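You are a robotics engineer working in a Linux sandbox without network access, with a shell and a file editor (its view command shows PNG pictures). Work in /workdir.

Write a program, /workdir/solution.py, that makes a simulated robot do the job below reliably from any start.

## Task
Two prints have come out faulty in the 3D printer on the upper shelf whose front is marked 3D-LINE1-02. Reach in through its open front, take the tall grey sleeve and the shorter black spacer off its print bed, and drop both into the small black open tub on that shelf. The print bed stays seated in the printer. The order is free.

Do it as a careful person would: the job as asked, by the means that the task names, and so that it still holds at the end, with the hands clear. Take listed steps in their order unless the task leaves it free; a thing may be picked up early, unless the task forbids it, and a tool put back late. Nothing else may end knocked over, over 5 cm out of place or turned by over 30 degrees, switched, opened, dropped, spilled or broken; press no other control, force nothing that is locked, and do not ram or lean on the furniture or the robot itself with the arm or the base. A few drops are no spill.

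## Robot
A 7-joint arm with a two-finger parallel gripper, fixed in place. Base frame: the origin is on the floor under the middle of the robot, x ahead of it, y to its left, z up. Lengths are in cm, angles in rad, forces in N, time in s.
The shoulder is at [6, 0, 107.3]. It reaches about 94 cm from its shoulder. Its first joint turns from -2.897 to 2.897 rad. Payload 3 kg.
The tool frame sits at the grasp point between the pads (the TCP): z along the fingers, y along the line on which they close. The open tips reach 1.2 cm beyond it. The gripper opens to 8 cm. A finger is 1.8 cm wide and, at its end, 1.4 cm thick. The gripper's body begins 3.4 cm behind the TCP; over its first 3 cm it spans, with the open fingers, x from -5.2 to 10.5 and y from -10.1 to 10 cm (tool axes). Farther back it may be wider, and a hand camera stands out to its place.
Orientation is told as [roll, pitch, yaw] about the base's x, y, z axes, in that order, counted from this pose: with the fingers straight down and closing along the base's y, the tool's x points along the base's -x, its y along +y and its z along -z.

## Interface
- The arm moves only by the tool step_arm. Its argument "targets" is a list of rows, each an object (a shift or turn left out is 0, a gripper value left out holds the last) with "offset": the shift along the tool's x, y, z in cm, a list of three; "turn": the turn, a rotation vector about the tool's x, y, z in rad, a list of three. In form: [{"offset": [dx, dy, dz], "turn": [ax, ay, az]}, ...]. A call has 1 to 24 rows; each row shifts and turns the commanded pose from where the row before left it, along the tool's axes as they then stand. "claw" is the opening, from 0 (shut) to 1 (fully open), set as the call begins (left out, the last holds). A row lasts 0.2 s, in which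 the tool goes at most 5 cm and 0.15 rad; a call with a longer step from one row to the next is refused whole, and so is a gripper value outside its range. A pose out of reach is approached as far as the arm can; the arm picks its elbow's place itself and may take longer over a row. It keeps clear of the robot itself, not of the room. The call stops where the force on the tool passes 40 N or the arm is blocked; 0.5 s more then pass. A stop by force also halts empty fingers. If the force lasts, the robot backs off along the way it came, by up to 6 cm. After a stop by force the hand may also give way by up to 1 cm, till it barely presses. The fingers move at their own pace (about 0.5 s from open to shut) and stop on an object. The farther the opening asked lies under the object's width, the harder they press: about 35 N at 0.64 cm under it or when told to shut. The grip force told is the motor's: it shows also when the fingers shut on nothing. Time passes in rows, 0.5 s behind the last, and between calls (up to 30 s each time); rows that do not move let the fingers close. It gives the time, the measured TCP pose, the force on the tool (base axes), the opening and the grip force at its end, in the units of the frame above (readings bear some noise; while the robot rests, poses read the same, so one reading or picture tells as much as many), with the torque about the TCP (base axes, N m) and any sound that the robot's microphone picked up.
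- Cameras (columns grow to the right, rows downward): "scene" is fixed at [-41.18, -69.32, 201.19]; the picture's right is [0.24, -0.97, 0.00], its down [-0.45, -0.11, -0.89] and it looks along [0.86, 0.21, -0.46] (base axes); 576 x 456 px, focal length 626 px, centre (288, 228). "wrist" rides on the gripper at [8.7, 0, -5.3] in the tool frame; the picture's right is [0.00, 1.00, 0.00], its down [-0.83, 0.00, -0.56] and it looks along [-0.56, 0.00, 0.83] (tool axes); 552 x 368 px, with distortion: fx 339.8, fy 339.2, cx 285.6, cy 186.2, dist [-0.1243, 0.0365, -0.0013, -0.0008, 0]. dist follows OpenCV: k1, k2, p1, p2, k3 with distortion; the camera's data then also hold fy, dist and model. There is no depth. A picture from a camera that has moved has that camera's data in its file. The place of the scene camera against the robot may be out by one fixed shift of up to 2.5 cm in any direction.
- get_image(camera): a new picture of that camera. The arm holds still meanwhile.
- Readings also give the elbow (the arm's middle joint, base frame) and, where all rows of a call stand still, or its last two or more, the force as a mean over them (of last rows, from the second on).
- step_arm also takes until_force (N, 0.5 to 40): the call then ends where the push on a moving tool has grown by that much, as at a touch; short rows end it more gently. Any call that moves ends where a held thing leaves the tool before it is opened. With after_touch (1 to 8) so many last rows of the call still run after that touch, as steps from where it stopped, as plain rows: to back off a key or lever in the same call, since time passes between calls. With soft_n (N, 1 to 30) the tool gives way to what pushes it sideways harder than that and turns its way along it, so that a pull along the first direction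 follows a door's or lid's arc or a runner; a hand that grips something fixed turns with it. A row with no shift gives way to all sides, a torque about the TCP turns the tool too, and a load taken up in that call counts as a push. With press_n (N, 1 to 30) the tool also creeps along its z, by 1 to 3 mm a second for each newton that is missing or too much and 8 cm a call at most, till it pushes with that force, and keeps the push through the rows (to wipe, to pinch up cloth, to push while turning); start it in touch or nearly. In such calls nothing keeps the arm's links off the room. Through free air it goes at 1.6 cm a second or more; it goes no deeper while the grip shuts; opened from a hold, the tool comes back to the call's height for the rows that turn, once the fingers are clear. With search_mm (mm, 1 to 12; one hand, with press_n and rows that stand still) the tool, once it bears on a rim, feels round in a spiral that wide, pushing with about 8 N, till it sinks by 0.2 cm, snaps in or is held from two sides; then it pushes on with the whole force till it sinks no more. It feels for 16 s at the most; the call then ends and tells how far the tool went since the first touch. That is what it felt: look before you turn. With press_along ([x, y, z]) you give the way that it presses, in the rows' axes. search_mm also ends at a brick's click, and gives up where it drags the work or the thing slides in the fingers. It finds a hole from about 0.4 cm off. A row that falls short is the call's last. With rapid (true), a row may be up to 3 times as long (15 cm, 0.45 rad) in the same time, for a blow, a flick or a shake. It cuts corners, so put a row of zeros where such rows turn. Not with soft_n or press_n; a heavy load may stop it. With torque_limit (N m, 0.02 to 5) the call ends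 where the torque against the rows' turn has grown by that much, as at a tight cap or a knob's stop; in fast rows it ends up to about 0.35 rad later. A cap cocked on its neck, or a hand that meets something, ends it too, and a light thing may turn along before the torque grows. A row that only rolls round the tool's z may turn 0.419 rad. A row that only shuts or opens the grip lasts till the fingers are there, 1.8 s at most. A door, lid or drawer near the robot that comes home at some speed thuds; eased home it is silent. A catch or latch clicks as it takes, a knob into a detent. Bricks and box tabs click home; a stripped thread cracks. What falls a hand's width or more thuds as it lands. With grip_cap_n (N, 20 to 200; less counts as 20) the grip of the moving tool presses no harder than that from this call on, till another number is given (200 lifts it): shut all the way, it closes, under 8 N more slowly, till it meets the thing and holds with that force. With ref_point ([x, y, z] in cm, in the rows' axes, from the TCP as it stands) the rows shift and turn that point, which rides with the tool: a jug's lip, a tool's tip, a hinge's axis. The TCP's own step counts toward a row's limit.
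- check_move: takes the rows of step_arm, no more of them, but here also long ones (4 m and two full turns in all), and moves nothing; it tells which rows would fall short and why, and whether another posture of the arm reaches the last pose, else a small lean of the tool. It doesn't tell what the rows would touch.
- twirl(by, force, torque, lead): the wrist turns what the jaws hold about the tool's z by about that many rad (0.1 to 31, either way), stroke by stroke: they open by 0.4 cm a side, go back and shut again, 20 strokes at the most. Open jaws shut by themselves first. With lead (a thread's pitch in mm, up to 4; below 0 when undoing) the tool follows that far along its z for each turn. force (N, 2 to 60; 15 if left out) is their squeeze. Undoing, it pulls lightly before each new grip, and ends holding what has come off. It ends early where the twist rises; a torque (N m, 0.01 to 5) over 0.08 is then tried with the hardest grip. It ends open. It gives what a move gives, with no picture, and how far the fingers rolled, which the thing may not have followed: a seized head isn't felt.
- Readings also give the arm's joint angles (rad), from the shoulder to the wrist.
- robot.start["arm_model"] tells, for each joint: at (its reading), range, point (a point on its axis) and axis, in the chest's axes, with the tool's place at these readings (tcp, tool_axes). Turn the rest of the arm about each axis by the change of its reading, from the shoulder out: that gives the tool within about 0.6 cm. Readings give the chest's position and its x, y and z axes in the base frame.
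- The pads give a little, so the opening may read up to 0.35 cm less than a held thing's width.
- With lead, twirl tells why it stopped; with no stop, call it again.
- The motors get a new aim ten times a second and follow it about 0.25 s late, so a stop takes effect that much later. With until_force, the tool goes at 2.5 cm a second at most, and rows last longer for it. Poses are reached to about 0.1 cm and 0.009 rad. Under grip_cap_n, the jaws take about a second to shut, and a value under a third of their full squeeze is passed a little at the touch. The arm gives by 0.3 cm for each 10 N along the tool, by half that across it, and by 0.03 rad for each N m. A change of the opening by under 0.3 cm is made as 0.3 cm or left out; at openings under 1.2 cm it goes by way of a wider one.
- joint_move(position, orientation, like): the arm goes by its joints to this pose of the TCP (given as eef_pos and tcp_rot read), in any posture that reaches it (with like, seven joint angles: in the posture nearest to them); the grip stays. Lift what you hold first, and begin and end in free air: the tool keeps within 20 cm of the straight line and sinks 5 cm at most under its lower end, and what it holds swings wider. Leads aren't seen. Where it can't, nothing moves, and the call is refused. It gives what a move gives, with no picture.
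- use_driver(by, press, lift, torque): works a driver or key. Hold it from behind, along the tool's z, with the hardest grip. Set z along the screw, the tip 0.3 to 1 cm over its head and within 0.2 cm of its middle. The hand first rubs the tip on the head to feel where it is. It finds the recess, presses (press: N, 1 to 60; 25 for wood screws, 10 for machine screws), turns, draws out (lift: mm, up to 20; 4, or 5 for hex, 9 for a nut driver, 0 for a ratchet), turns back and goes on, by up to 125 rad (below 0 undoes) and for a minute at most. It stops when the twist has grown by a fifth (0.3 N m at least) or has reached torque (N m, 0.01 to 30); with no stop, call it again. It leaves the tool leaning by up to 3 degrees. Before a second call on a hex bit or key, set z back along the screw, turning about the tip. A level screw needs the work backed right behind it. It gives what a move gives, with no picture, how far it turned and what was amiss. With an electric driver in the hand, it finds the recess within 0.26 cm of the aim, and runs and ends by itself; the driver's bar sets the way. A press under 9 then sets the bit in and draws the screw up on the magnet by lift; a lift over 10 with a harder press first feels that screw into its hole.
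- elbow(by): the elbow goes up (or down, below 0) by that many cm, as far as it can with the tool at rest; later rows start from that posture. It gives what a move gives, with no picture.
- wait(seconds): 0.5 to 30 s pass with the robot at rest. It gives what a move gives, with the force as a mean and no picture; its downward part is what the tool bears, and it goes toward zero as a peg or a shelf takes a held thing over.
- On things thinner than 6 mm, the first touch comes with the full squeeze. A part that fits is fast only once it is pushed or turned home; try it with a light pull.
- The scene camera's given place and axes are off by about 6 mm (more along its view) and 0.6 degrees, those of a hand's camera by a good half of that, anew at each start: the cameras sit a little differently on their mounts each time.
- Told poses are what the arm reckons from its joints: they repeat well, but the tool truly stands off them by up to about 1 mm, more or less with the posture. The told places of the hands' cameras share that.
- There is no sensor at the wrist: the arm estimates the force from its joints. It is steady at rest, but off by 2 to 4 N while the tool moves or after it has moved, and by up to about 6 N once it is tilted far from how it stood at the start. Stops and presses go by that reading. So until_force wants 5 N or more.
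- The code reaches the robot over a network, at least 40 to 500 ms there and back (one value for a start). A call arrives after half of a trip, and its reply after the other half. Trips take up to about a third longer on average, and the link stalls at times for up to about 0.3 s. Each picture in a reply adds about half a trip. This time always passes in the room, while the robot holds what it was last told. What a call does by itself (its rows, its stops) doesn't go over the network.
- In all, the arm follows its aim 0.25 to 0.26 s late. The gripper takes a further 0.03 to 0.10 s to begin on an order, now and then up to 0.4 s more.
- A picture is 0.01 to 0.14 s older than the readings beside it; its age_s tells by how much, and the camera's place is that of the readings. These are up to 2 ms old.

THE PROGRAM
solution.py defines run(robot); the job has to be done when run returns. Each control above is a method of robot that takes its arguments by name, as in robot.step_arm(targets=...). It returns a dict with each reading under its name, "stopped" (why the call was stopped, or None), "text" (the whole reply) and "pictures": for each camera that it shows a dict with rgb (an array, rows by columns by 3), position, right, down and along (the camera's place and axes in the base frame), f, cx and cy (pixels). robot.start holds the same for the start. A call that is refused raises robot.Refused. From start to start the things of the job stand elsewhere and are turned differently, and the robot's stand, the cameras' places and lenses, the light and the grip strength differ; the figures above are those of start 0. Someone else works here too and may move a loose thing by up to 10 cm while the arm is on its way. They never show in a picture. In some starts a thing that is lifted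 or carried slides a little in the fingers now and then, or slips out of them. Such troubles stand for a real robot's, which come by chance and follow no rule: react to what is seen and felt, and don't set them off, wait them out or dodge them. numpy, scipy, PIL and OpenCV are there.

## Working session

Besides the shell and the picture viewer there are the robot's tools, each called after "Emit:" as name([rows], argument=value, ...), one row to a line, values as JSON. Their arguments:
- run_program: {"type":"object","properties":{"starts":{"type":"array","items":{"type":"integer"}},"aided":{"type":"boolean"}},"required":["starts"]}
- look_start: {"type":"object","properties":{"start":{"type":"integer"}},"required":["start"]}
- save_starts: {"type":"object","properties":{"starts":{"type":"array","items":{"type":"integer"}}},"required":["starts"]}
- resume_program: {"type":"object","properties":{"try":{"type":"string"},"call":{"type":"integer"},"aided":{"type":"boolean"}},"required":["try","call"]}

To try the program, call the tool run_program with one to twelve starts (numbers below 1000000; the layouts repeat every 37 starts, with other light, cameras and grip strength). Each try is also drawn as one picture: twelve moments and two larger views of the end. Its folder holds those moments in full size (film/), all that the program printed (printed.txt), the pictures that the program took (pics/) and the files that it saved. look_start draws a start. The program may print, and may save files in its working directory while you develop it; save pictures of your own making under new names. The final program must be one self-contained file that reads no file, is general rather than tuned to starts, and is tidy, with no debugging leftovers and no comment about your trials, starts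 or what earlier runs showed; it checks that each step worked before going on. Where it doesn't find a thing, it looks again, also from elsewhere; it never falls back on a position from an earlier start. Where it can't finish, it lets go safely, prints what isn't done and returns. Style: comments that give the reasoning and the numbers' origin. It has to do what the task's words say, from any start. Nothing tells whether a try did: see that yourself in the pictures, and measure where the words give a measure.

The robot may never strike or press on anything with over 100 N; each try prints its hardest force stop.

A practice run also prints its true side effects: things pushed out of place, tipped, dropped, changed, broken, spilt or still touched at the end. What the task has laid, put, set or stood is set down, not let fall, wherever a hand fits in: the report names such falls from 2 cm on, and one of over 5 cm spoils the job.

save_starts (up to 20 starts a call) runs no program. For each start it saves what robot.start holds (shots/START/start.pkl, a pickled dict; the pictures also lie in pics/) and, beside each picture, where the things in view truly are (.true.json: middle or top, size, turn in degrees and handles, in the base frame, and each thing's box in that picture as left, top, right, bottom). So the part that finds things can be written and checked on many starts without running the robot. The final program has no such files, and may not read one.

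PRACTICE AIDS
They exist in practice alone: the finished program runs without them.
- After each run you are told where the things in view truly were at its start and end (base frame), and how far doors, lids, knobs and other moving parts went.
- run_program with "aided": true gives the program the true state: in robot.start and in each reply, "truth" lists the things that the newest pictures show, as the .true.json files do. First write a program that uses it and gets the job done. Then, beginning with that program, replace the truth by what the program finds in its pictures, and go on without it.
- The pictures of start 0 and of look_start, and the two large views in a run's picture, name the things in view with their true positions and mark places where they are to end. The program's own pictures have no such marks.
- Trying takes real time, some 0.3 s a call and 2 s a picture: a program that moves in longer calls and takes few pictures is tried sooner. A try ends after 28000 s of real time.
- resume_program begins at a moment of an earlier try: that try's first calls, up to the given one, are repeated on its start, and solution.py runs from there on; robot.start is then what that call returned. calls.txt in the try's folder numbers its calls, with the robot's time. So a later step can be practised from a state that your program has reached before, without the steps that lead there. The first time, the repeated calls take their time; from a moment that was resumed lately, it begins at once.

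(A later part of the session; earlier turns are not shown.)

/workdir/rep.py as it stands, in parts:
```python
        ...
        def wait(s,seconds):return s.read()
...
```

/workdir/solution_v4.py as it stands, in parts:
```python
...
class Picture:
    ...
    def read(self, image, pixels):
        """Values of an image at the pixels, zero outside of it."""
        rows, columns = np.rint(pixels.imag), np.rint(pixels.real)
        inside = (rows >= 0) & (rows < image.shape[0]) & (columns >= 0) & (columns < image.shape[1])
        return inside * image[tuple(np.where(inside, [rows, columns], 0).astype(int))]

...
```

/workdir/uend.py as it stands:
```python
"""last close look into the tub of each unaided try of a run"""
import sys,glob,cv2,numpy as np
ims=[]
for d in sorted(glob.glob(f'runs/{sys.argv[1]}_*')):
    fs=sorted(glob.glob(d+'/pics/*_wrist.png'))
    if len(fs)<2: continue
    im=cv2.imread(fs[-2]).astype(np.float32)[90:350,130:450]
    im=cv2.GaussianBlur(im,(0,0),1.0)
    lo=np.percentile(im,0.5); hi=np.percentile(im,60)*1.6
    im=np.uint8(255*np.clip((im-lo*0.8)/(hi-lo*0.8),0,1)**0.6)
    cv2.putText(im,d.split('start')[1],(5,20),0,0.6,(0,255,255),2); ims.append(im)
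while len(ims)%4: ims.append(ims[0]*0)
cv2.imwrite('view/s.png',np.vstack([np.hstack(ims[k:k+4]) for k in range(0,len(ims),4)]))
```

Emit:
run_program(starts=[274,275,276,277,278,279,280,281,282,283,284,285])

```text
start 274: the program ran to its end; ended at 202 s after 63 calls; force stops 0; side effects: none; picture: runs/072_start274/film.png
truly, at the start (base frame, cm): printed sleeve middle [57.0, 0.0, 151.7], turned -90.0 degrees; purge tub middle [52.7, -36.2, 142.8], turned -133.0 degrees; printed spacer middle [56.5, 9.0, 150.5], turned -90.0 degrees; upper right printer start key middle [45.0, -18.4, 141.7], slid to -0.0 (shut 0.0, open 0.2); upper right printer bed-down key middle [45.0, -23.2, 141.7], slid to -0.0 (shut 0.0, open 0.2); print bed middle [61.5, 1.4, 148.1], turned -90.0 degrees; upper right printer bed lift middle [65.1, 1.4, 146.6], slid to -0.0 (shut -0.2, open 16.9)
truly, at the end (base frame, cm): printed sleeve middle [51.6, -36.1, 142.5], turned -140.0 degrees; purge tub middle [52.0, -35.9, 142.8], turned -136.0 degrees; printed spacer middle [54.3, -36.9, 141.3], turned -165.0 degrees; upper right printer start key middle [45.0, -18.4, 141.7], slid to -0.0 (shut 0.0, open 0.2); upper right printer bed-down key middle [45.0, -23.2, 141.7], slid to -0.0 (shut 0.0, open 0.2); upper right printer top lid middle [60.3, 1.4, 175.2], turned to -0.0 degrees (shut 0.0, open 100.0); print bed middle [61.5, 1.4, 148.1], turned -90.0 degrees; upper right printer middle [61.5, 1.4, 157.2], turned -90.0 degrees; upper right printer bed lift middle [65.1, 1.4, 146.6], slid to -0.0 (shut -0.2, open 16.9)
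truly, parts that move: upper right printer start key slides from 0 (shut) to 2 (open) mm: -0 at the start, -0 to -0 on the way, -0 at the end; upper right printer bed-down key slides from 0 (shut) to 2 (open) mm: -0 at the start, -0 to -0 on the way, -0 at the end; upper right printer bed lift slides from -2 (shut) to 169 (open) mm: -0 at the start, -0 to -0 on the way, -0 at the end; upper right printer top lid turns from 0 (shut) to 100 (open) degrees: -0 at the start, -0 to -0 on the way, -0 at the end; upper right printer power switch turns from -11 (shut) to 11 (open) degrees: 11 at the start, 11 to 11 on the way, 11 at the end
Trying again: the black spacer is no longer where it was.

start 275: the program ran to its end; ended at 168 s after 55 calls; force stops 0; side effects: none; picture: runs/072_start275/film.png
truly, at the start (base frame, cm): printed sleeve middle [33.2, -54.4, 151.7], turned -135.0 degrees; purge tub middle [2.3, -75.0, 142.8], turned -78.0 degrees; printed spacer middle [39.2, -47.7, 150.5], turned -135.0 degrees; printed spacer middle [49.5, -17.0, 140.9], turned -135.0 degrees; upper right printer power switch middle [42.3, -27.9, 142.0], turned to 11.0 degrees (shut -11.0, open 11.0)
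truly, at the end (base frame, cm): purge tub middle [2.4, -74.5, 142.8], turned -79.0 degrees; upper right printer start key middle [11.7, -59.0, 141.7], slid to -0.0 (shut 0.0, open 0.2); upper right printer bed-down key middle [8.3, -62.4, 141.7], slid to -0.0 (shut 0.0, open 0.2); upper right printer top lid middle [36.6, -55.8, 175.2], turned to -0.0 degrees (shut 0.0, open 100.0); print bed middle [37.4, -56.6, 148.1], turned -135.0 degrees; upper right printer middle [37.4, -56.6, 157.2], turned -135.0 degrees; upper right printer bed lift middle [40.0, -59.2, 146.6], slid to -0.0 (shut -0.2, open 16.9); upper right printer power switch middle [42.3, -27.9, 142.0], turned to 11.0 degrees (shut -11.0, open 11.0)
truly, parts that move: upper right printer power switch turns from -11 (shut) to 11 (open) degrees: 11 at the start, 11 to 11 on the way, 11 at the end; upper right printer print head slides from -211 (shut) to 211 (open) mm: -205 at the start, -205 to -205 on the way, -205 at the end; upper right dry box latch turns from 0 (shut) to 80 (open) degrees: 0 at the start, 0 to 0 on the way, 0 at the end; upper right printer bed lift slides from -2 (shut) to 169 (open) mm: -0 at the start, -0 to -0 on the way, -0 at the end; upper right printer top lid turns from 0 (shut) to 100 (open) degrees: -0 at the start, -0 to -0 on the way, -0 at the end; upper right printer start key slides from 0 (shut) to 2 (open) mm: -0 at the start, -0 to -0 on the way, -0 at the end; upper right printer bed-down key slides from 0 (shut) to 2 (open) mm: -0 at the start, -0 to -0 on the way, -0 at the end

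start 276: the program ran to its end; ended at 159 s after 52 calls; force stops 0; side effects: none; picture: runs/072_start276/film.png
truly, at the start (base frame, cm): printed sleeve middle [47.4, 47.4, 151.7], turned -45.0 degrees; purge tub middle [67.7, 16.1, 142.8], turned -166.0 degrees; printed spacer middle [40.7, 53.4, 150.5], turned -45.0 degrees
truly, at the end (base frame, cm): printed sleeve middle [66.5, 17.1, 142.5], turned -51.0 degrees; purge tub middle [67.3, 16.3, 142.8], turned -166.0 degrees; upper right printer start key middle [51.9, 25.9, 141.7], slid to -0.0 (shut 0.0, open 0.2); upper right printer bed-down key middle [55.3, 22.5, 141.7], slid to -0.0 (shut 0.0, open 0.2); upper right printer top lid middle [48.7, 50.7, 175.2], turned to -0.0 degrees (shut 0.0, open 100.0); print bed middle [49.6, 51.5, 148.1], turned -45.0 degrees; upper right printer middle [49.6, 51.5, 157.2], turned -45.0 degrees; upper right printer bed lift middle [52.1, 54.1, 146.6], slid to -0.0 (shut -0.2, open 16.9); upper right printer power switch middle [20.8, 56.5, 142.0], turned to 11.0 degrees (shut -11.0, open 11.0)
truly, parts that move: upper right printer bed lift slides from -2 (shut) to 169 (open) mm: -0 at the start, -0 to -0 on the way, -0 at the end; upper right printer top lid turns from 0 (shut) to 100 (open) degrees: -0 at the start, -0 to -0 on the way, -0 at the end; upper right printer power switch turns from -11 (shut) to 11 (open) degrees: 11 at the start, 11 to 11 on the way, 11 at the end; upper right printer print head slides from -211 (shut) to 211 (open) mm: -205 at the start, -205 to -205 on the way, -205 at the end; upper right printer start key slides from 0 (shut) to 2 (open) mm: -0 at the start, -0 to -0 on the way, -0 at the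 end; upper right printer bed-down key slides from 0 (shut) to 2 (open) mm: -0 at the start, -0 to -0 on the way, -0 at the end

start 277: the program ran to its end; ended at 178 s after 55 calls; force stops 0; side effects: none; picture: runs/072_start277/film.png
truly, at the start (base frame, cm): printed sleeve middle [33.2, 33.2, 151.7], turned -45.0 degrees; purge tub middle [51.0, 0.8, 142.8], turned 41.0 degrees; printed spacer middle [26.5, 39.2, 150.5], turned -45.0 degrees
truly, at the end (base frame, cm): printed sleeve middle [50.1, -1.5, 142.5], turned -100.0 degrees; purge tub middle [50.2, 0.1, 142.8], turned 37.0 degrees; printed spacer middle [49.6, 2.0, 141.3], turned -117.0 degrees; upper right printer start key middle [37.8, 11.7, 141.7], slid to -0.0 (shut 0.0, open 0.2); upper right printer bed-down key middle [41.1, 8.3, 141.7], slid to -0.0 (shut 0.0, open 0.2); upper right printer top lid middle [34.6, 36.6, 175.2], turned to -0.0 degrees (shut 0.0, open 100.0); print bed middle [35.4, 37.4, 148.1], turned -45.0 degrees; upper right printer middle [35.4, 37.4, 157.2], turned -45.0 degrees; upper right printer bed lift middle [38.0, 40.0, 146.6], slid to -0.0 (shut -0.2, open 16.9)
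truly, parts that move: upper right printer top lid turns from 0 (shut) to 100 (open) degrees: -0 at the start, -0 to -0 on the way, -0 at the end; upper right printer bed lift slides from -2 (shut) to 169 (open) mm: -0 at the start, -0 to -0 on the way, -0 at the end; upper right printer start key slides from 0 (shut) to 2 (open) mm: -0 at the start, -0 to -0 on the way, -0 at the end; upper right printer bed-down key slides from 0 (shut) to 2 (open) mm: -0 at the start, -0 to -0 on the way, -0 at the end; upper right printer power switch turns from -11 (shut) to 11 (open) degrees: 11 at the start, 11 to 11 on the way, 11 at the end

start 278: the program ran to its end; ended at 188 s after 62 calls; force stops 0; side effects: none; picture: runs/072_start278/film.png
truly, at the start (base frame, cm): printed sleeve middle [47.0, 20.0, 151.7], turned -90.0 degrees; purge tub middle [41.8, -14.9, 142.8], turned -64.0 degrees; printed spacer middle [46.5, 29.0, 150.5], turned -90.0 degrees; upper right printer power switch middle [34.7, 45.2, 142.0], turned to 11.0 degrees (shut -11.0, open 11.0); printed spacer middle [32.0, 58.0, 140.9], turned -90.0 degrees; print bed middle [51.5, 21.4, 148.1], turned -90.0 degrees; upper right printer start key middle [35.0, 1.6, 141.7], slid to -0.0 (shut 0.0, open 0.2); upper right printer bed lift middle [55.1, 21.4, 146.6], slid to -0.0 (shut -0.2, open 16.9)
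truly, at the end (base frame, cm): printed sleeve middle [43.3, -14.1, 142.5], turned -147.0 degrees; purge tub middle [41.8, -14.9, 142.8], turned -64.0 degrees; upper right printer start key middle [35.0, 1.6, 141.7], slid to -0.0 (shut 0.0, open 0.2); upper right printer bed-down key middle [35.0, -3.2, 141.7], slid to -0.0 (shut 0.0, open 0.2); print bed middle [51.5, 21.4, 148.1], turned -90.0 degrees; upper right printer top lid middle [50.3, 21.4, 175.2], turned to -0.0 degrees (shut 0.0, open 100.0); upper right printer middle [51.5, 21.4, 157.2], turned -90.0 degrees; upper right printer bed lift middle [55.1, 21.4, 146.6], slid to -0.0 (shut -0.2, open 16.9); upper right printer power switch middle [34.7, 45.2, 142.0], turned to 11.0 degrees (shut -11.0, open 11.0)
truly, parts that move: upper right printer power switch turns from -11 (shut) to 11 (open) degrees: 11 at the start, 11 to 11 on the way, 11 at the end; upper right printer start key slides from 0 (shut) to 2 (open) mm: -0 at the start, -0 to -0 on the way, -0 at the end; upper right printer bed lift slides from -2 (shut) to 169 (open) mm: -0 at the start, -0 to -0 on the way, -0 at the end; upper right printer top lid turns from 0 (shut) to 100 (open) degrees: -0 at the start, -0 to -0 on the way, -0 at the end; upper right printer bed-down key slides from 0 (shut) to 2 (open) mm: -0 at the start, -0 to -0 on the way, -0 at the end
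Trying again: the black spacer is no longer where it was.

start 279: the program ran to its end; ended at 161 s after 53 calls; force stops 0; side effects: none; picture: runs/072_start279/film.png
truly, at the start (base frame, cm): printed sleeve middle [67.0, -5.0, 151.7], turned -90.0 degrees; purge tub middle [56.1, -41.1, 142.8], turned 170.0 degrees; printed spacer middle [66.5, 4.0, 150.5], turned -90.0 degrees; upper right printer start key middle [55.0, -23.4, 141.7], slid to -0.0 (shut 0.0, open 0.2); upper right printer bed-down key middle [55.0, -28.2, 141.7], slid to -0.0 (shut 0.0, open 0.2); upper right printer power switch middle [54.7, 20.2, 142.0], turned to 11.0 degrees (shut -11.0, open 11.0); print bed middle [71.5, -3.6, 148.1], turned -90.0 degrees; printed spacer middle [52.0, 33.0, 140.9], turned -90.0 degrees; upper right printer bed lift middle [75.1, -3.6, 146.6], slid to -0.0 (shut -0.2, open 16.9)
truly, at the end (base frame, cm): printed sleeve middle [55.4, -39.5, 142.6], turned -146.0 degrees; purge tub middle [56.1, -40.7, 142.8], turned 169.0 degrees; printed spacer middle [56.8, -43.6, 143.2], turned -163.0 degrees; upper right printer start key middle [55.0, -23.4, 141.7], slid to -0.0 (shut 0.0, open 0.2); upper right printer bed-down key middle [55.0, -28.2, 141.7], slid to -0.0 (shut 0.0, open 0.2); upper right printer top lid middle [70.3, -3.6, 175.2], turned to -0.0 degrees (shut 0.0, open 100.0); print bed middle [71.5, -3.6, 148.1], turned -90.0 degrees; upper right printer middle [71.5, -3.6, 157.2], turned -90.0 degrees; upper right printer bed lift middle [75.1, -3.6, 146.6], slid to -0.0 (shut -0.2, open 16.9)
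truly, parts that move: upper right printer start key slides from 0 (shut) to 2 (open) mm: -0 at the start, -0 to -0 on the way, -0 at the end; upper right printer bed-down key slides from 0 (shut) to 2 (open) mm: -0 at the start, -0 to -0 on the way, -0 at the end; upper right printer power switch turns from -11 (shut) to 11 (open) degrees: 11 at the start, 11 to 11 on the way, 11 at the end; upper right printer bed lift slides from -2 (shut) to 169 (open) mm: -0 at the start, -0 to -0 on the way, -0 at the end; upper right printer top lid turns from 0 (shut) to 100 (open) degrees: -0 at the start, -0 to -0 on the way, -0 at the end

start 280: the program ran to its end; ended at 182 s after 63 calls; force stops 0; side effects: none; picture: runs/072_start280/film.png
truly, at the start (base frame, cm): printed sleeve middle [33.2, 40.3, 151.7], turned -45.0 degrees; purge tub middle [53.4, 8.7, 142.8], turned 19.0 degrees; printed spacer middle [26.5, 46.3, 150.5], turned -45.0 degrees; upper right printer bed-down key middle [41.1, 15.4, 141.7], slid to -0.0 (shut 0.0, open 0.2); upper right printer start key middle [37.8, 18.8, 141.7], slid to -0.0 (shut 0.0, open 0.2)
truly, at the end (base frame, cm): printed sleeve middle [53.5, 6.5, 142.5], turned -111.0 degrees; purge tub middle [53.4, 8.6, 142.8], turned 19.0 degrees; upper right printer start key middle [37.8, 18.8, 141.7], slid to -0.0 (shut 0.0, open 0.2); upper right printer bed-down key middle [41.1, 15.4, 141.7], slid to -0.0 (shut 0.0, open 0.2); upper right printer top lid middle [34.6, 43.6, 175.2], turned to -0.0 degrees (shut 0.0, open 100.0); print bed middle [35.4, 44.5, 148.1], turned -45.0 degrees; upper right printer middle [35.4, 44.5, 157.2], turned -45.0 degrees; upper right printer bed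 lift middle [38.0, 47.0, 146.6], slid to -0.0 (shut -0.2, open 16.9)
truly, parts that move: upper right printer bed-down key slides from 0 (shut) to 2 (open) mm: -0 at the start, -0 to -0 on the way, -0 at the end; upper right printer start key slides from 0 (shut) to 2 (open) mm: -0 at the start, -0 to -0 on the way, -0 at the end; upper right printer top lid turns from 0 (shut) to 100 (open) degrees: -0 at the start, -0 to -0 on the way, -0 at the end; upper right printer bed lift slides from -2 (shut) to 169 (open) mm: -0 at the start, -0 to -0 on the way, -0 at the end; upper right printer power switch turns from -11 (shut) to 11 (open) degrees: 11 at the start, 11 to 11 on the way, 11 at the end
Trying again: the black spacer is no longer where it was.

start 281: the program ran to its end; ended at 177 s after 62 calls; force stops 0; side effects: none; picture: runs/072_start281/film.png
truly, at the start (base frame, cm): printed sleeve middle [47.4, 19.1, 151.7], turned -45.0 degrees; purge tub middle [72.1, -8.9, 142.8], turned 140.0 degrees; printed spacer middle [40.7, 25.1, 150.5], turned -45.0 degrees; snap hook middle [64.0, -30.7, 130.9], turned -45.0 degrees; upper right printer bed-down key middle [55.3, -5.8, 141.7], slid to -0.0 (shut 0.0, open 0.2); upper right printer start key middle [51.9, -2.4, 141.7], slid to -0.0 (shut 0.0, open 0.2)
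truly, at the end (base frame, cm): printed sleeve middle [71.9, -8.0, 142.5], turned -82.0 degrees; purge tub middle [72.1, -8.9, 142.8], turned 140.0 degrees; upper right printer start key middle [51.9, -2.4, 141.7], slid to -0.0 (shut 0.0, open 0.2); upper right printer bed-down key middle [55.3, -5.8, 141.7], slid to -0.0 (shut 0.0, open 0.2); upper right printer top lid middle [48.7, 22.4, 175.2], turned to -0.0 degrees (shut 0.0, open 100.0); print bed middle [49.6, 23.3, 148.1], turned -45.0 degrees; upper right printer middle [49.6, 23.3, 157.2], turned -45.0 degrees; upper right printer bed lift middle [52.1, 25.8, 146.6], slid to -0.0 (shut -0.2, open 16.9)
truly, parts that move: upper right printer bed-down key slides from 0 (shut) to 2 (open) mm: -0 at the start, -0 to -0 on the way, -0 at the end; upper right printer start key slides from 0 (shut) to 2 (open) mm: -0 at the start, -0 to -0 on the way, -0 at the end; upper right printer bed lift slides from -2 (shut) to 169 (open) mm: -0 at the start, -0 to -0 on the way, -0 at the end; upper right printer top lid turns from 0 (shut) to 100 (open) degrees: -0 at the start, -0 to -0 on the way, -0 at the end; upper right printer power switch turns from -11 (shut) to 11 (open) degrees: 11 at the start, 11 to 11 on the way, 11 at the end
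Trying again: the black spacer is no longer where it was.

start 282: the program ran to its end; ended at 159 s after 54 calls; force stops 0; side effects: none; picture: runs/072_start282/film.png
truly, at the start (base frame, cm): printed sleeve middle [77.0, -5.0, 151.7], turned -90.0 degrees; purge tub middle [69.7, -39.0, 142.8], turned -2.0 degrees; printed spacer middle [76.5, 4.0, 150.5], turned -90.0 degrees; upper right printer start key middle [65.0, -23.4, 141.7], slid to -0.0 (shut 0.0, open 0.2); upper right printer bed-down key middle [65.0, -28.2, 141.7], slid to -0.0 (shut 0.0, open 0.2); upper right printer power switch middle [64.7, 20.2, 142.0], turned to 11.0 degrees (shut -11.0, open 11.0); print bed middle [81.5, -3.6, 148.1], turned -90.0 degrees; upper right printer bed lift middle [85.1, -3.6, 146.6], slid to -0.0 (shut -0.2, open 16.9); printed spacer middle [62.0, 33.0, 140.9], turned -90.0 degrees
truly, at the end (base frame, cm): printed sleeve middle [71.8, -40.4, 142.5], turned -145.0 degrees; purge tub middle [70.8, -39.2, 142.8], turned 2.0 degrees; upper right printer start key middle [65.0, -23.4, 141.7], slid to -0.0 (shut 0.0, open 0.2); upper right printer bed-down key middle [65.0, -28.2, 141.7], slid to -0.0 (shut 0.0, open 0.2); upper right printer top lid middle [80.3, -3.6, 175.2], turned to -0.0 degrees (shut 0.0, open 100.0); print bed middle [81.5, -3.6, 148.1], turned -90.0 degrees; upper right printer middle [81.5, -3.6, 157.2], turned -90.0 degrees; upper right printer bed lift middle [85.1, -3.6, 146.6], slid to -0.0 (shut -0.2, open 16.9)
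truly, parts that move: upper right printer start key slides from 0 (shut) to 2 (open) mm: -0 at the start, -0 to -0 on the way, -0 at the end; upper right printer bed-down key slides from 0 (shut) to 2 (open) mm: -0 at the start, -0 to -0 on the way, -0 at the end; upper right printer power switch turns from -11 (shut) to 11 (open) degrees: 11 at the start, 11 to 11 on the way, 11 at the end; upper right printer bed lift slides from -2 (shut) to 169 (open) mm: -0 at the start, -0 to -0 on the way, -0 at the end; upper right printer top lid turns from 0 (shut) to 100 (open) degrees: -0 at the start, -0 to -0 on the way, -0 at the end

start 283: the program ran to its end; ended at 151 s after 52 calls; force stops 0; side effects: none; picture: runs/072_start283/film.png
truly, at the start (base frame, cm): printed sleeve middle [67.0, -10.0, 151.7], turned -90.0 degrees; purge tub middle [60.0, -44.9, 142.8], turned -128.0 degrees; printed spacer middle [66.5, -1.0, 150.5], turned -90.0 degrees; upper right printer power switch middle [54.7, 15.2, 142.0], turned to 11.0 degrees (shut -11.0, open 11.0); printed spacer middle [52.0, 28.0, 140.9], turned -90.0 degrees; upper right printer start key middle [55.0, -28.4, 141.7], slid to -0.0 (shut 0.0, open 0.2); print bed middle [71.5, -8.6, 148.1], turned -90.0 degrees
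truly, at the end (base frame, cm): printed sleeve middle [61.2, -45.8, 142.5], turned -141.0 degrees; purge tub middle [60.0, -44.9, 142.8], turned -128.0 degrees; upper right printer start key middle [55.0, -28.4, 141.7], slid to -0.0 (shut 0.0, open 0.2); upper right printer bed-down key middle [55.0, -33.2, 141.7], slid to -0.0 (shut 0.0, open 0.2); upper right printer top lid middle [70.3, -8.6, 175.2], turned to -0.0 degrees (shut 0.0, open 100.0); print bed middle [71.5, -8.6, 148.1], turned -90.0 degrees; upper right printer middle [71.5, -8.6, 157.2], turned -90.0 degrees; upper right printer bed lift middle [75.1, -8.6, 146.6], slid to -0.0 (shut -0.2, open 16.9)
truly, parts that move: upper right printer power switch turns from -11 (shut) to 11 (open) degrees: 11 at the start, 11 to 11 on the way, 11 at the end; upper right printer start key slides from 0 (shut) to 2 (open) mm: -0 at the start, -0 to -0 on the way, -0 at the end; upper right printer bed lift slides from -2 (shut) to 169 (open) mm: -0 at the start, -0 to -0 on the way, -0 at the end; upper right printer bed-down key slides from 0 (shut) to 2 (open) mm: -0 at the start, -0 to -0 on the way, -0 at the end; upper right printer top lid turns from 0 (shut) to 100 (open) degrees: -0 at the start, -0 to -0 on the way, -0 at the end; upper right dry box latch turns from 0 (shut) to 80 (open) degrees: 0 at the start, 0 to 0 on the way, 0 at the end

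start 284: the program ran to its end; ended at 162 s after 55 calls; force stops 0; side effects: none; picture: runs/072_start284/film.png
truly, at the start (base frame, cm): printed sleeve middle [72.0, -5.0, 151.7], turned -90.0 degrees; purge tub middle [61.2, -42.0, 142.8], turned -169.0 degrees; printed spacer middle [71.5, 4.0, 150.5], turned -90.0 degrees; upper right printer power switch middle [59.7, 20.2, 142.0], turned to 11.0 degrees (shut -11.0, open 11.0); print bed middle [76.5, -3.6, 148.1], turned -90.0 degrees; upper right printer bed lift middle [80.1, -3.6, 146.6], slid to -0.0 (shut -0.2, open 16.9); upper right printer middle [76.5, -3.6, 157.2], turned -90.0 degrees
truly, at the end (base frame, cm): printed sleeve middle [61.7, -41.1, 140.6], turned -140.0 degrees; purge tub middle [62.0, -41.4, 142.8], turned -165.0 degrees; upper right printer start key middle [60.0, -23.4, 141.7], slid to -0.0 (shut 0.0, open 0.2); upper right printer bed-down key middle [60.0, -28.2, 141.7], slid to -0.0 (shut 0.0, open 0.2); upper right printer top lid middle [75.3, -3.6, 175.2], turned to -0.0 degrees (shut 0.0, open 100.0); print bed middle [76.5, -3.6, 148.1], turned -90.0 degrees; upper right printer middle [76.5, -3.6, 157.2], turned -90.0 degrees; upper right printer bed lift middle [80.1, -3.6, 146.6], slid to -0.0 (shut -0.2, open 16.9); upper right printer power switch middle [59.7, 20.2, 142.0], turned to 11.0 degrees (shut -11.0, open 11.0)
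truly, parts that move: upper right printer power switch turns from -11 (shut) to 11 (open) degrees: 11 at the start, 11 to 11 on the way, 11 at the end; upper right printer bed lift slides from -2 (shut) to 169 (open) mm: -0 at the start, -0 to -0 on the way, -0 at the end; upper right printer top lid turns from 0 (shut) to 100 (open) degrees: -0 at the start, -0 to -0 on the way, -0 at the end; upper right printer print head slides from -211 (shut) to 211 (open) mm: -205 at the start, -205 to -205 on the way, -205 at the end; upper right printer start key slides from 0 (shut) to 2 (open) mm: -0 at the start, -0 to -0 on the way, -0 at the end; upper right printer bed-down key slides from 0 (shut) to 2 (open) mm: -0 at the start, -0 to -0 on the way, -0 at the end

start 285: the program ran to its end; ended at 157 s after 54 calls; force stops 0; side effects: none; picture: runs/072_start285/film.png
truly, at the start (base frame, cm): printed sleeve middle [54.4, -40.3, 151.7], turned -135.0 degrees; purge tub middle [26.7, -62.6, 142.8], turned 43.0 degrees; printed spacer middle [60.5, -33.6, 150.5], turned -135.0 degrees
truly, at the end (base frame, cm): printed sleeve middle [25.0, -63.4, 140.6], turned -137.0 degrees; purge tub middle [26.1, -62.9, 142.8], turned 41.0 degrees; upper right printer start key middle [32.9, -44.8, 141.7], slid to -0.0 (shut 0.0, open 0.2); upper right printer bed-down key middle [29.6, -48.2, 141.7], slid to -0.0 (shut 0.0, open 0.2); upper right printer top lid middle [57.8, -41.6, 175.2], turned to -0.0 degrees (shut 0.0, open 100.0); print bed middle [58.6, -42.5, 148.1], turned -135.0 degrees; upper right printer middle [58.6, -42.5, 157.2], turned -135.0 degrees; upper right printer bed lift middle [61.2, -45.1, 146.6], slid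 to -0.0 (shut -0.2, open 16.9)
truly, parts that move: upper right printer bed lift slides from -2 (shut) to 169 (open) mm: -0 at the start, -0 to -0 on the way, -0 at the end; upper right printer top lid turns from 0 (shut) to 100 (open) degrees: -0 at the start, -0 to -0 on the way, -0 at the end; upper right printer start key slides from 0 (shut) to 2 (open) mm: -0 at the start, -0 to -0 on the way, -0 at the end; upper right printer bed-down key slides from 0 (shut) to 2 (open) mm: -0 at the start, -0 to -0 on the way, -0 at the end
```

```bash
cd /workdir && python uend.py 072 && for s in 274 275 276 277 278 279 280 281 282 283 284 285; do echo "== $s: $(cat runs/072_start$s/printed.txt | tr '\n' '|' | cut -c1-200)"; grep get_image runs/072_start$s/calls.txt | tail -n 2 | tr '\n' ';'; echo; done
```

```text
== 274: Trying again: the black spacer is no longer where it was.|
60 189.0 s get_image;62 194.6 s get_image;
== 275: 
52 157.9 s get_image;54 161.8 s get_image;
== 276: 
49 147.8 s get_image;51 151.9 s get_image;
== 277: 
52 167.0 s get_image;54 170.9 s get_image;
== 278: Trying again: the black spacer is no longer where it was.|
59 177.8 s get_image;61 182.7 s get_image;
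== 279: 
50 149.2 s get_image;52 153.2 s get_image;
== 280: Trying again: the black spacer is no longer where it was.|
60 170.2 s get_image;62 175.4 s get_image;
== 281: Trying again: the black spacer is no longer where it was.|
59 164.7 s get_image;61 169.6 s get_image;
== 282: 
51 147.9 s get_image;53 151.8 s get_image;
== 283: 
49 140.7 s get_image;51 143.9 s get_image;
== 284: 
52 151.0 s get_image;54 154.7 s get_image;
== 285: 
51 146.5 s get_image;53 150.5 s get_image;
```

View /workdir/view/s.png

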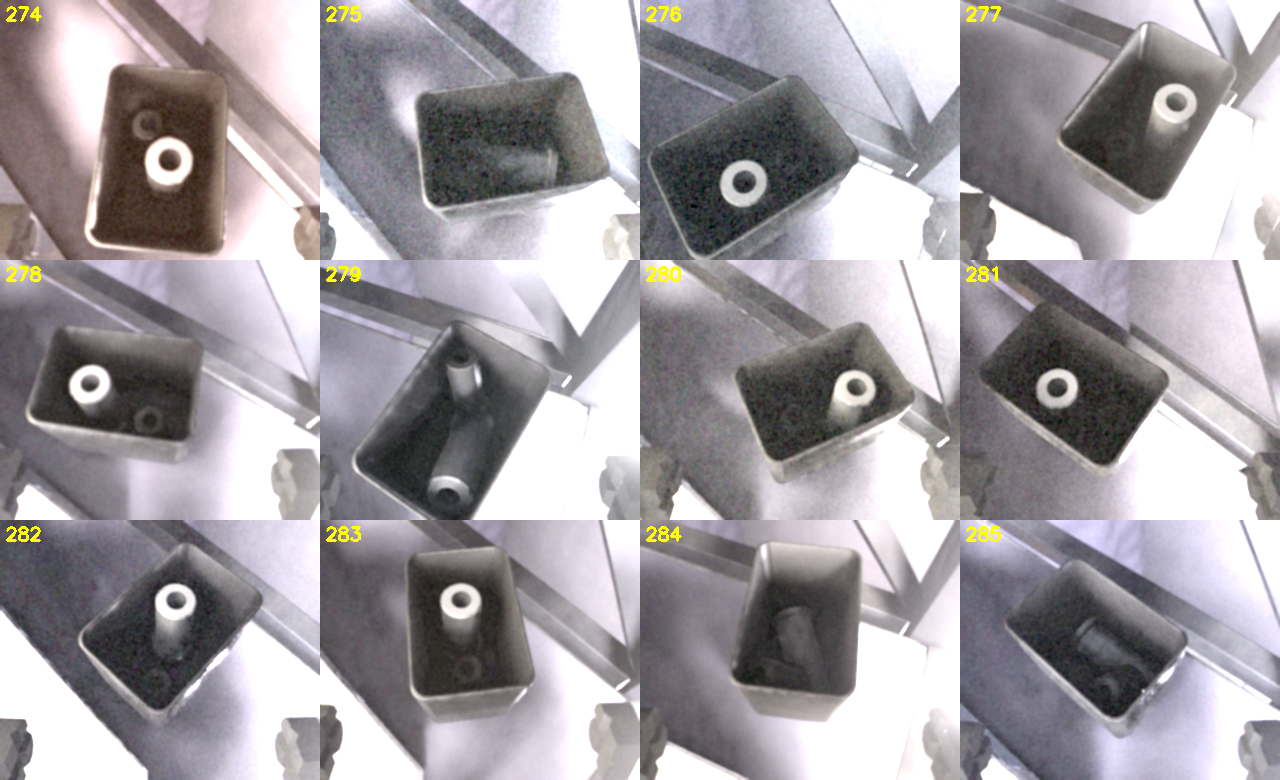

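```bash
cd /workdir && cat > solution.py <<'EOF'
def run(robot):
    robot.wait(seconds=0.5)
EOF
```

```text
(no output)
```

Emit:
resume_program(try="runs/072_start275", call=52)

```text
start 275: the program ran to its end; ended at 159 s after 1 calls; force stops 0; side effects: none; picture: runs/073_start275/film.png
truly, at the start (base frame, cm): printed sleeve middle [33.2, -54.4, 151.7], turned -135.0 degrees; purge tub middle [2.3, -75.0, 142.8], turned -78.0 degrees; printed spacer middle [39.2, -47.7, 150.5], turned -135.0 degrees; printed spacer middle [49.5, -17.0, 140.9], turned -135.0 degrees; upper right printer power switch middle [42.3, -27.9, 142.0], turned to 11.0 degrees (shut -11.0, open 11.0)
truly, at the end (base frame, cm): printed sleeve middle [2.1, -74.9, 140.6], turned -96.0 degrees; purge tub middle [2.4, -74.5, 142.8], turned -79.0 degrees; printed spacer middle [4.9, -73.1, 142.9], turned -161.0 degrees; snap hook middle [-16.5, -71.1, 130.9], turned -135.0 degrees; print bed middle [37.4, -56.6, 148.1], turned -135.0 degrees; upper right printer middle [37.4, -56.6, 157.2], turned -135.0 degrees; upper right printer bed lift middle [40.0, -59.2, 146.6], slid to -0.0 (shut -0.2, open 16.9); upper right printer top lid middle [36.6, -55.8, 175.2], turned to -0.0 degrees (shut 0.0, open 100.0)
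truly, parts that move: upper right printer power switch turns from -11 (shut) to 11 (open) degrees: 11 at the start, 11 to 11 on the way, 11 at the end; upper right printer print head slides from -211 (shut) to 211 (open) mm: -205 at the start, -205 to -205 on the way, -205 at the end; upper right dry box latch turns from 0 (shut) to 80 (open) degrees: 0 at the start, 0 to 0 on the way, 0 at the end; upper right printer bed lift slides from -2 (shut) to 169 (open) mm: -0 at the start, -0 to -0 on the way, -0 at the end; upper right printer top lid turns from 0 (shut) to 100 (open) degrees: -0 at the start, -0 to -0 on the way, -0 at the end
```

Emit:
resume_program(try="runs/072_start276", call=49)

```text
start 276: the program ran to its end; ended at 149 s after 1 calls; force stops 0; side effects: none; picture: runs/074_start276/film.png
truly, at the start (base frame, cm): printed sleeve middle [47.4, 47.4, 151.7], turned -45.0 degrees; purge tub middle [67.7, 16.1, 142.8], turned -166.0 degrees; printed spacer middle [40.7, 53.4, 150.5], turned -45.0 degrees
truly, at the end (base frame, cm): printed sleeve middle [66.5, 17.1, 142.5], turned -51.0 degrees; purge tub middle [67.3, 16.3, 142.8], turned -166.0 degrees; printed spacer middle [67.7, 14.2, 141.3], turned -114.0 degrees; snap hook middle [64.0, -2.4, 130.9], turned -45.0 degrees; print bed middle [49.6, 51.5, 148.1], turned -45.0 degrees; upper right printer middle [49.6, 51.5, 157.2], turned -45.0 degrees; upper right printer bed lift middle [52.1, 54.1, 146.6], slid to -0.0 (shut -0.2, open 16.9); upper right printer top lid middle [48.7, 50.7, 175.2], turned to -0.0 degrees (shut 0.0, open 100.0)
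truly, parts that move: upper right printer bed lift slides from -2 (shut) to 169 (open) mm: -0 at the start, -0 to -0 on the way, -0 at the end; upper right printer top lid turns from 0 (shut) to 100 (open) degrees: -0 at the start, -0 to -0 on the way, -0 at the end; upper right printer power switch turns from -11 (shut) to 11 (open) degrees: 11 at the start, 11 to 11 on the way, 11 at the end; upper right printer print head slides from -211 (shut) to 211 (open) mm: -205 at the start, -205 to -205 on the way, -205 at the end
```

Emit:
resume_program(try="runs/072_start281", call=59)

```text
start 281: the program ran to its end; ended at 166 s after 1 calls; force stops 0; side effects: none; picture: runs/075_start281/film.png
truly, at the start (base frame, cm): printed sleeve middle [47.4, 19.1, 151.7], turned -45.0 degrees; purge tub middle [72.1, -8.9, 142.8], turned 140.0 degrees; printed spacer middle [40.7, 25.1, 150.5], turned -45.0 degrees; snap hook middle [64.0, -30.7, 130.9], turned -45.0 degrees; upper right printer bed-down key middle [55.3, -5.8, 141.7], slid to -0.0 (shut 0.0, open 0.2); upper right printer start key middle [51.9, -2.4, 141.7], slid to -0.0 (shut 0.0, open 0.2)
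truly, at the end (base frame, cm): printed sleeve middle [71.9, -8.0, 142.5], turned -82.0 degrees; purge tub middle [72.1, -8.9, 142.8], turned 140.0 degrees; printed spacer middle [70.7, -10.9, 141.3], turned -80.0 degrees; upper right printer bed-down key middle [55.3, -5.8, 141.7], slid to -0.0 (shut 0.0, open 0.2); snap hook middle [64.0, -30.7, 130.9], turned -45.0 degrees; print bed middle [49.6, 23.3, 148.1], turned -45.0 degrees; upper right printer middle [49.6, 23.3, 157.2], turned -45.0 degrees; upper right printer bed lift middle [52.1, 25.8, 146.6], slid to -0.0 (shut -0.2, open 16.9); upper right printer top lid middle [48.7, 22.4, 175.2], turned to -0.0 degrees (shut 0.0, open 100.0)
truly, parts that move: upper right printer bed-down key slides from 0 (shut) to 2 (open) mm: -0 at the start, -0 to -0 on the way, -0 at the end; upper right printer start key slides from 0 (shut) to 2 (open) mm: -0 at the start, -0 to -0 on the way, -0 at the end; upper right printer bed lift slides from -2 (shut) to 169 (open) mm: -0 at the start, -0 to -0 on the way, -0 at the end; upper right printer top lid turns from 0 (shut) to 100 (open) degrees: -0 at the start, -0 to -0 on the way, -0 at the end; upper right printer power switch turns from -11 (shut) to 11 (open) degrees: 11 at the start, 11 to 11 on the way, 11 at the end
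```

Emit:
resume_program(try="runs/072_start280", call=60)

```text
start 280: the program ran to its end; ended at 172 s after 1 calls; force stops 0; side effects: none; picture: runs/076_start280/film.png
truly, at the start (base frame, cm): printed sleeve middle [33.2, 40.3, 151.7], turned -45.0 degrees; purge tub middle [53.4, 8.7, 142.8], turned 19.0 degrees; printed spacer middle [26.5, 46.3, 150.5], turned -45.0 degrees; upper right printer bed-down key middle [41.1, 15.4, 141.7], slid to -0.0 (shut 0.0, open 0.2); upper right printer start key middle [37.8, 18.8, 141.7], slid to -0.0 (shut 0.0, open 0.2)
truly, at the end (base frame, cm): printed sleeve middle [53.5, 6.5, 142.5], turned -111.0 degrees; purge tub middle [53.4, 8.6, 142.8], turned 19.0 degrees; printed spacer middle [52.8, 10.2, 141.3], turned -115.0 degrees; upper right printer bed-down key middle [41.1, 15.4, 141.7], slid to -0.0 (shut 0.0, open 0.2); upper right printer start key middle [37.8, 18.8, 141.7], slid to -0.0 (shut 0.0, open 0.2); snap hook middle [49.9, -9.5, 130.9], turned -45.0 degrees; print bed middle [35.4, 44.5, 148.1], turned -45.0 degrees; upper right printer middle [35.4, 44.5, 157.2], turned -45.0 degrees; upper right printer bed lift middle [38.0, 47.0, 146.6], slid to -0.0 (shut -0.2, open 16.9); upper right printer top lid middle [34.6, 43.6, 175.2], turned to -0.0 degrees (shut 0.0, open 100.0)
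truly, parts that move: upper right printer bed-down key slides from 0 (shut) to 2 (open) mm: -0 at the start, -0 to -0 on the way, -0 at the end; upper right printer start key slides from 0 (shut) to 2 (open) mm: -0 at the start, -0 to -0 on the way, -0 at the end; upper right printer top lid turns from 0 (shut) to 100 (open) degrees: -0 at the start, -0 to -0 on the way, -0 at the end; upper right printer bed lift slides from -2 (shut) to 169 (open) mm: -0 at the start, -0 to -0 on the way, -0 at the end
```

Emit:
resume_program(try="runs/072_start284", call=52)

```text
start 284: the program ran to its end; ended at 152 s after 1 calls; force stops 0; side effects: none; picture: runs/077_start284/film.png
truly, at the start (base frame, cm): printed sleeve middle [72.0, -5.0, 151.7], turned -90.0 degrees; purge tub middle [61.2, -42.0, 142.8], turned -169.0 degrees; printed spacer middle [71.5, 4.0, 150.5], turned -90.0 degrees; upper right printer power switch middle [59.7, 20.2, 142.0], turned to 11.0 degrees (shut -11.0, open 11.0); print bed middle [76.5, -3.6, 148.1], turned -90.0 degrees; upper right printer bed lift middle [80.1, -3.6, 146.6], slid to -0.0 (shut -0.2, open 16.9); upper right printer middle [76.5, -3.6, 157.2], turned -90.0 degrees
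truly, at the end (base frame, cm): printed sleeve middle [61.7, -41.1, 140.6], turned -140.0 degrees; purge tub middle [62.0, -41.4, 142.8], turned -165.0 degrees; printed spacer middle [62.3, -38.5, 143.1], turned -169.0 degrees; snap hook middle [48.6, -52.0, 130.9], turned -90.0 degrees; print bed middle [76.5, -3.6, 148.1], turned -90.0 degrees; upper right printer middle [76.5, -3.6, 157.2], turned -90.0 degrees; upper right printer bed lift middle [80.1, -3.6, 146.6], slid to -0.0 (shut -0.2, open 16.9); upper right printer top lid middle [75.3, -3.6, 175.2], turned to -0.0 degrees (shut 0.0, open 100.0)
truly, parts that move: upper right printer power switch turns from -11 (shut) to 11 (open) degrees: 11 at the start, 11 to 11 on the way, 11 at the end; upper right printer bed lift slides from -2 (shut) to 169 (open) mm: -0 at the start, -0 to -0 on the way, -0 at the end; upper right printer top lid turns from 0 (shut) to 100 (open) degrees: -0 at the start, -0 to -0 on the way, -0 at the end; upper right printer print head slides from -211 (shut) to 211 (open) mm: -205 at the start, -205 to -205 on the way, -205 at the end
```

```bash
cd /workdir && cp solution_v4.py solution.py && cmp solution.py solution_v4.py && echo restored && python -c "import ast;ast.parse(open('solution.py').read());print('parses')" && grep -nE "open\(|truth|pickle|imwrite|np\.save|np\.load|start [0-9]+" solution.py; sed -n 1,40p solution.py
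```

```text
restored
parses
"""Take the grey sleeve and the black spacer off the bed of printer 3D-LINE1-02 and drop them in the tub.

The scene camera places the printer roughly. The arm then turns its hand so that the camera is on
top, and with that camera measures the printer, reads its marking and finds the tub and the prints.
The pictures have no depth, so each thing is found by fitting its known outline to their edges.
Each print is gripped from the front, carried low to the tub and let go in its mouth. If a print
is moved, slips or misses the tub, it is sought again and taken up from where it is.

The printer's opening is hardly taller than the hand, so each move is first played through on a
model of the arm and the furniture. Lengths are in cm; angles are in degrees, except for joints.
"""
from collections import namedtuple
from functools import partial

import cv2
import numpy as np
from scipy import ndimage
from scipy.optimize import least_squares
from scipy.spatial.transform import Rotation

# ---------------------------------------------------------------------------------------------
# Poses (4 x 4 matrices, cm)
# ---------------------------------------------------------------------------------------------

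UP = np.array([0.0, 0.0, 1.0])
FINGERS_DOWN = np.diag([-1.0, 1.0, -1.0])  # the tool's axes where tcp_rot reads zero


def pose(position=(0, 0, 0), axes=np.eye(3)):
    matrix = np.zeros(np.broadcast_shapes(np.shape(position)[:-1], axes.shape[:-2]) + (4, 4))
    matrix[..., :3, :3], matrix[..., :3, 3], matrix[..., 3, 3] = axes, position, 1
    return matrix


def turned(axis, degrees):
    return Rotation.from_euler(axis, degrees, degrees=True).as_matrix()


def moved(matrix, shift):
    return pose(matrix[..., :3, 3] + shift, matrix[..., :3, :3])
```

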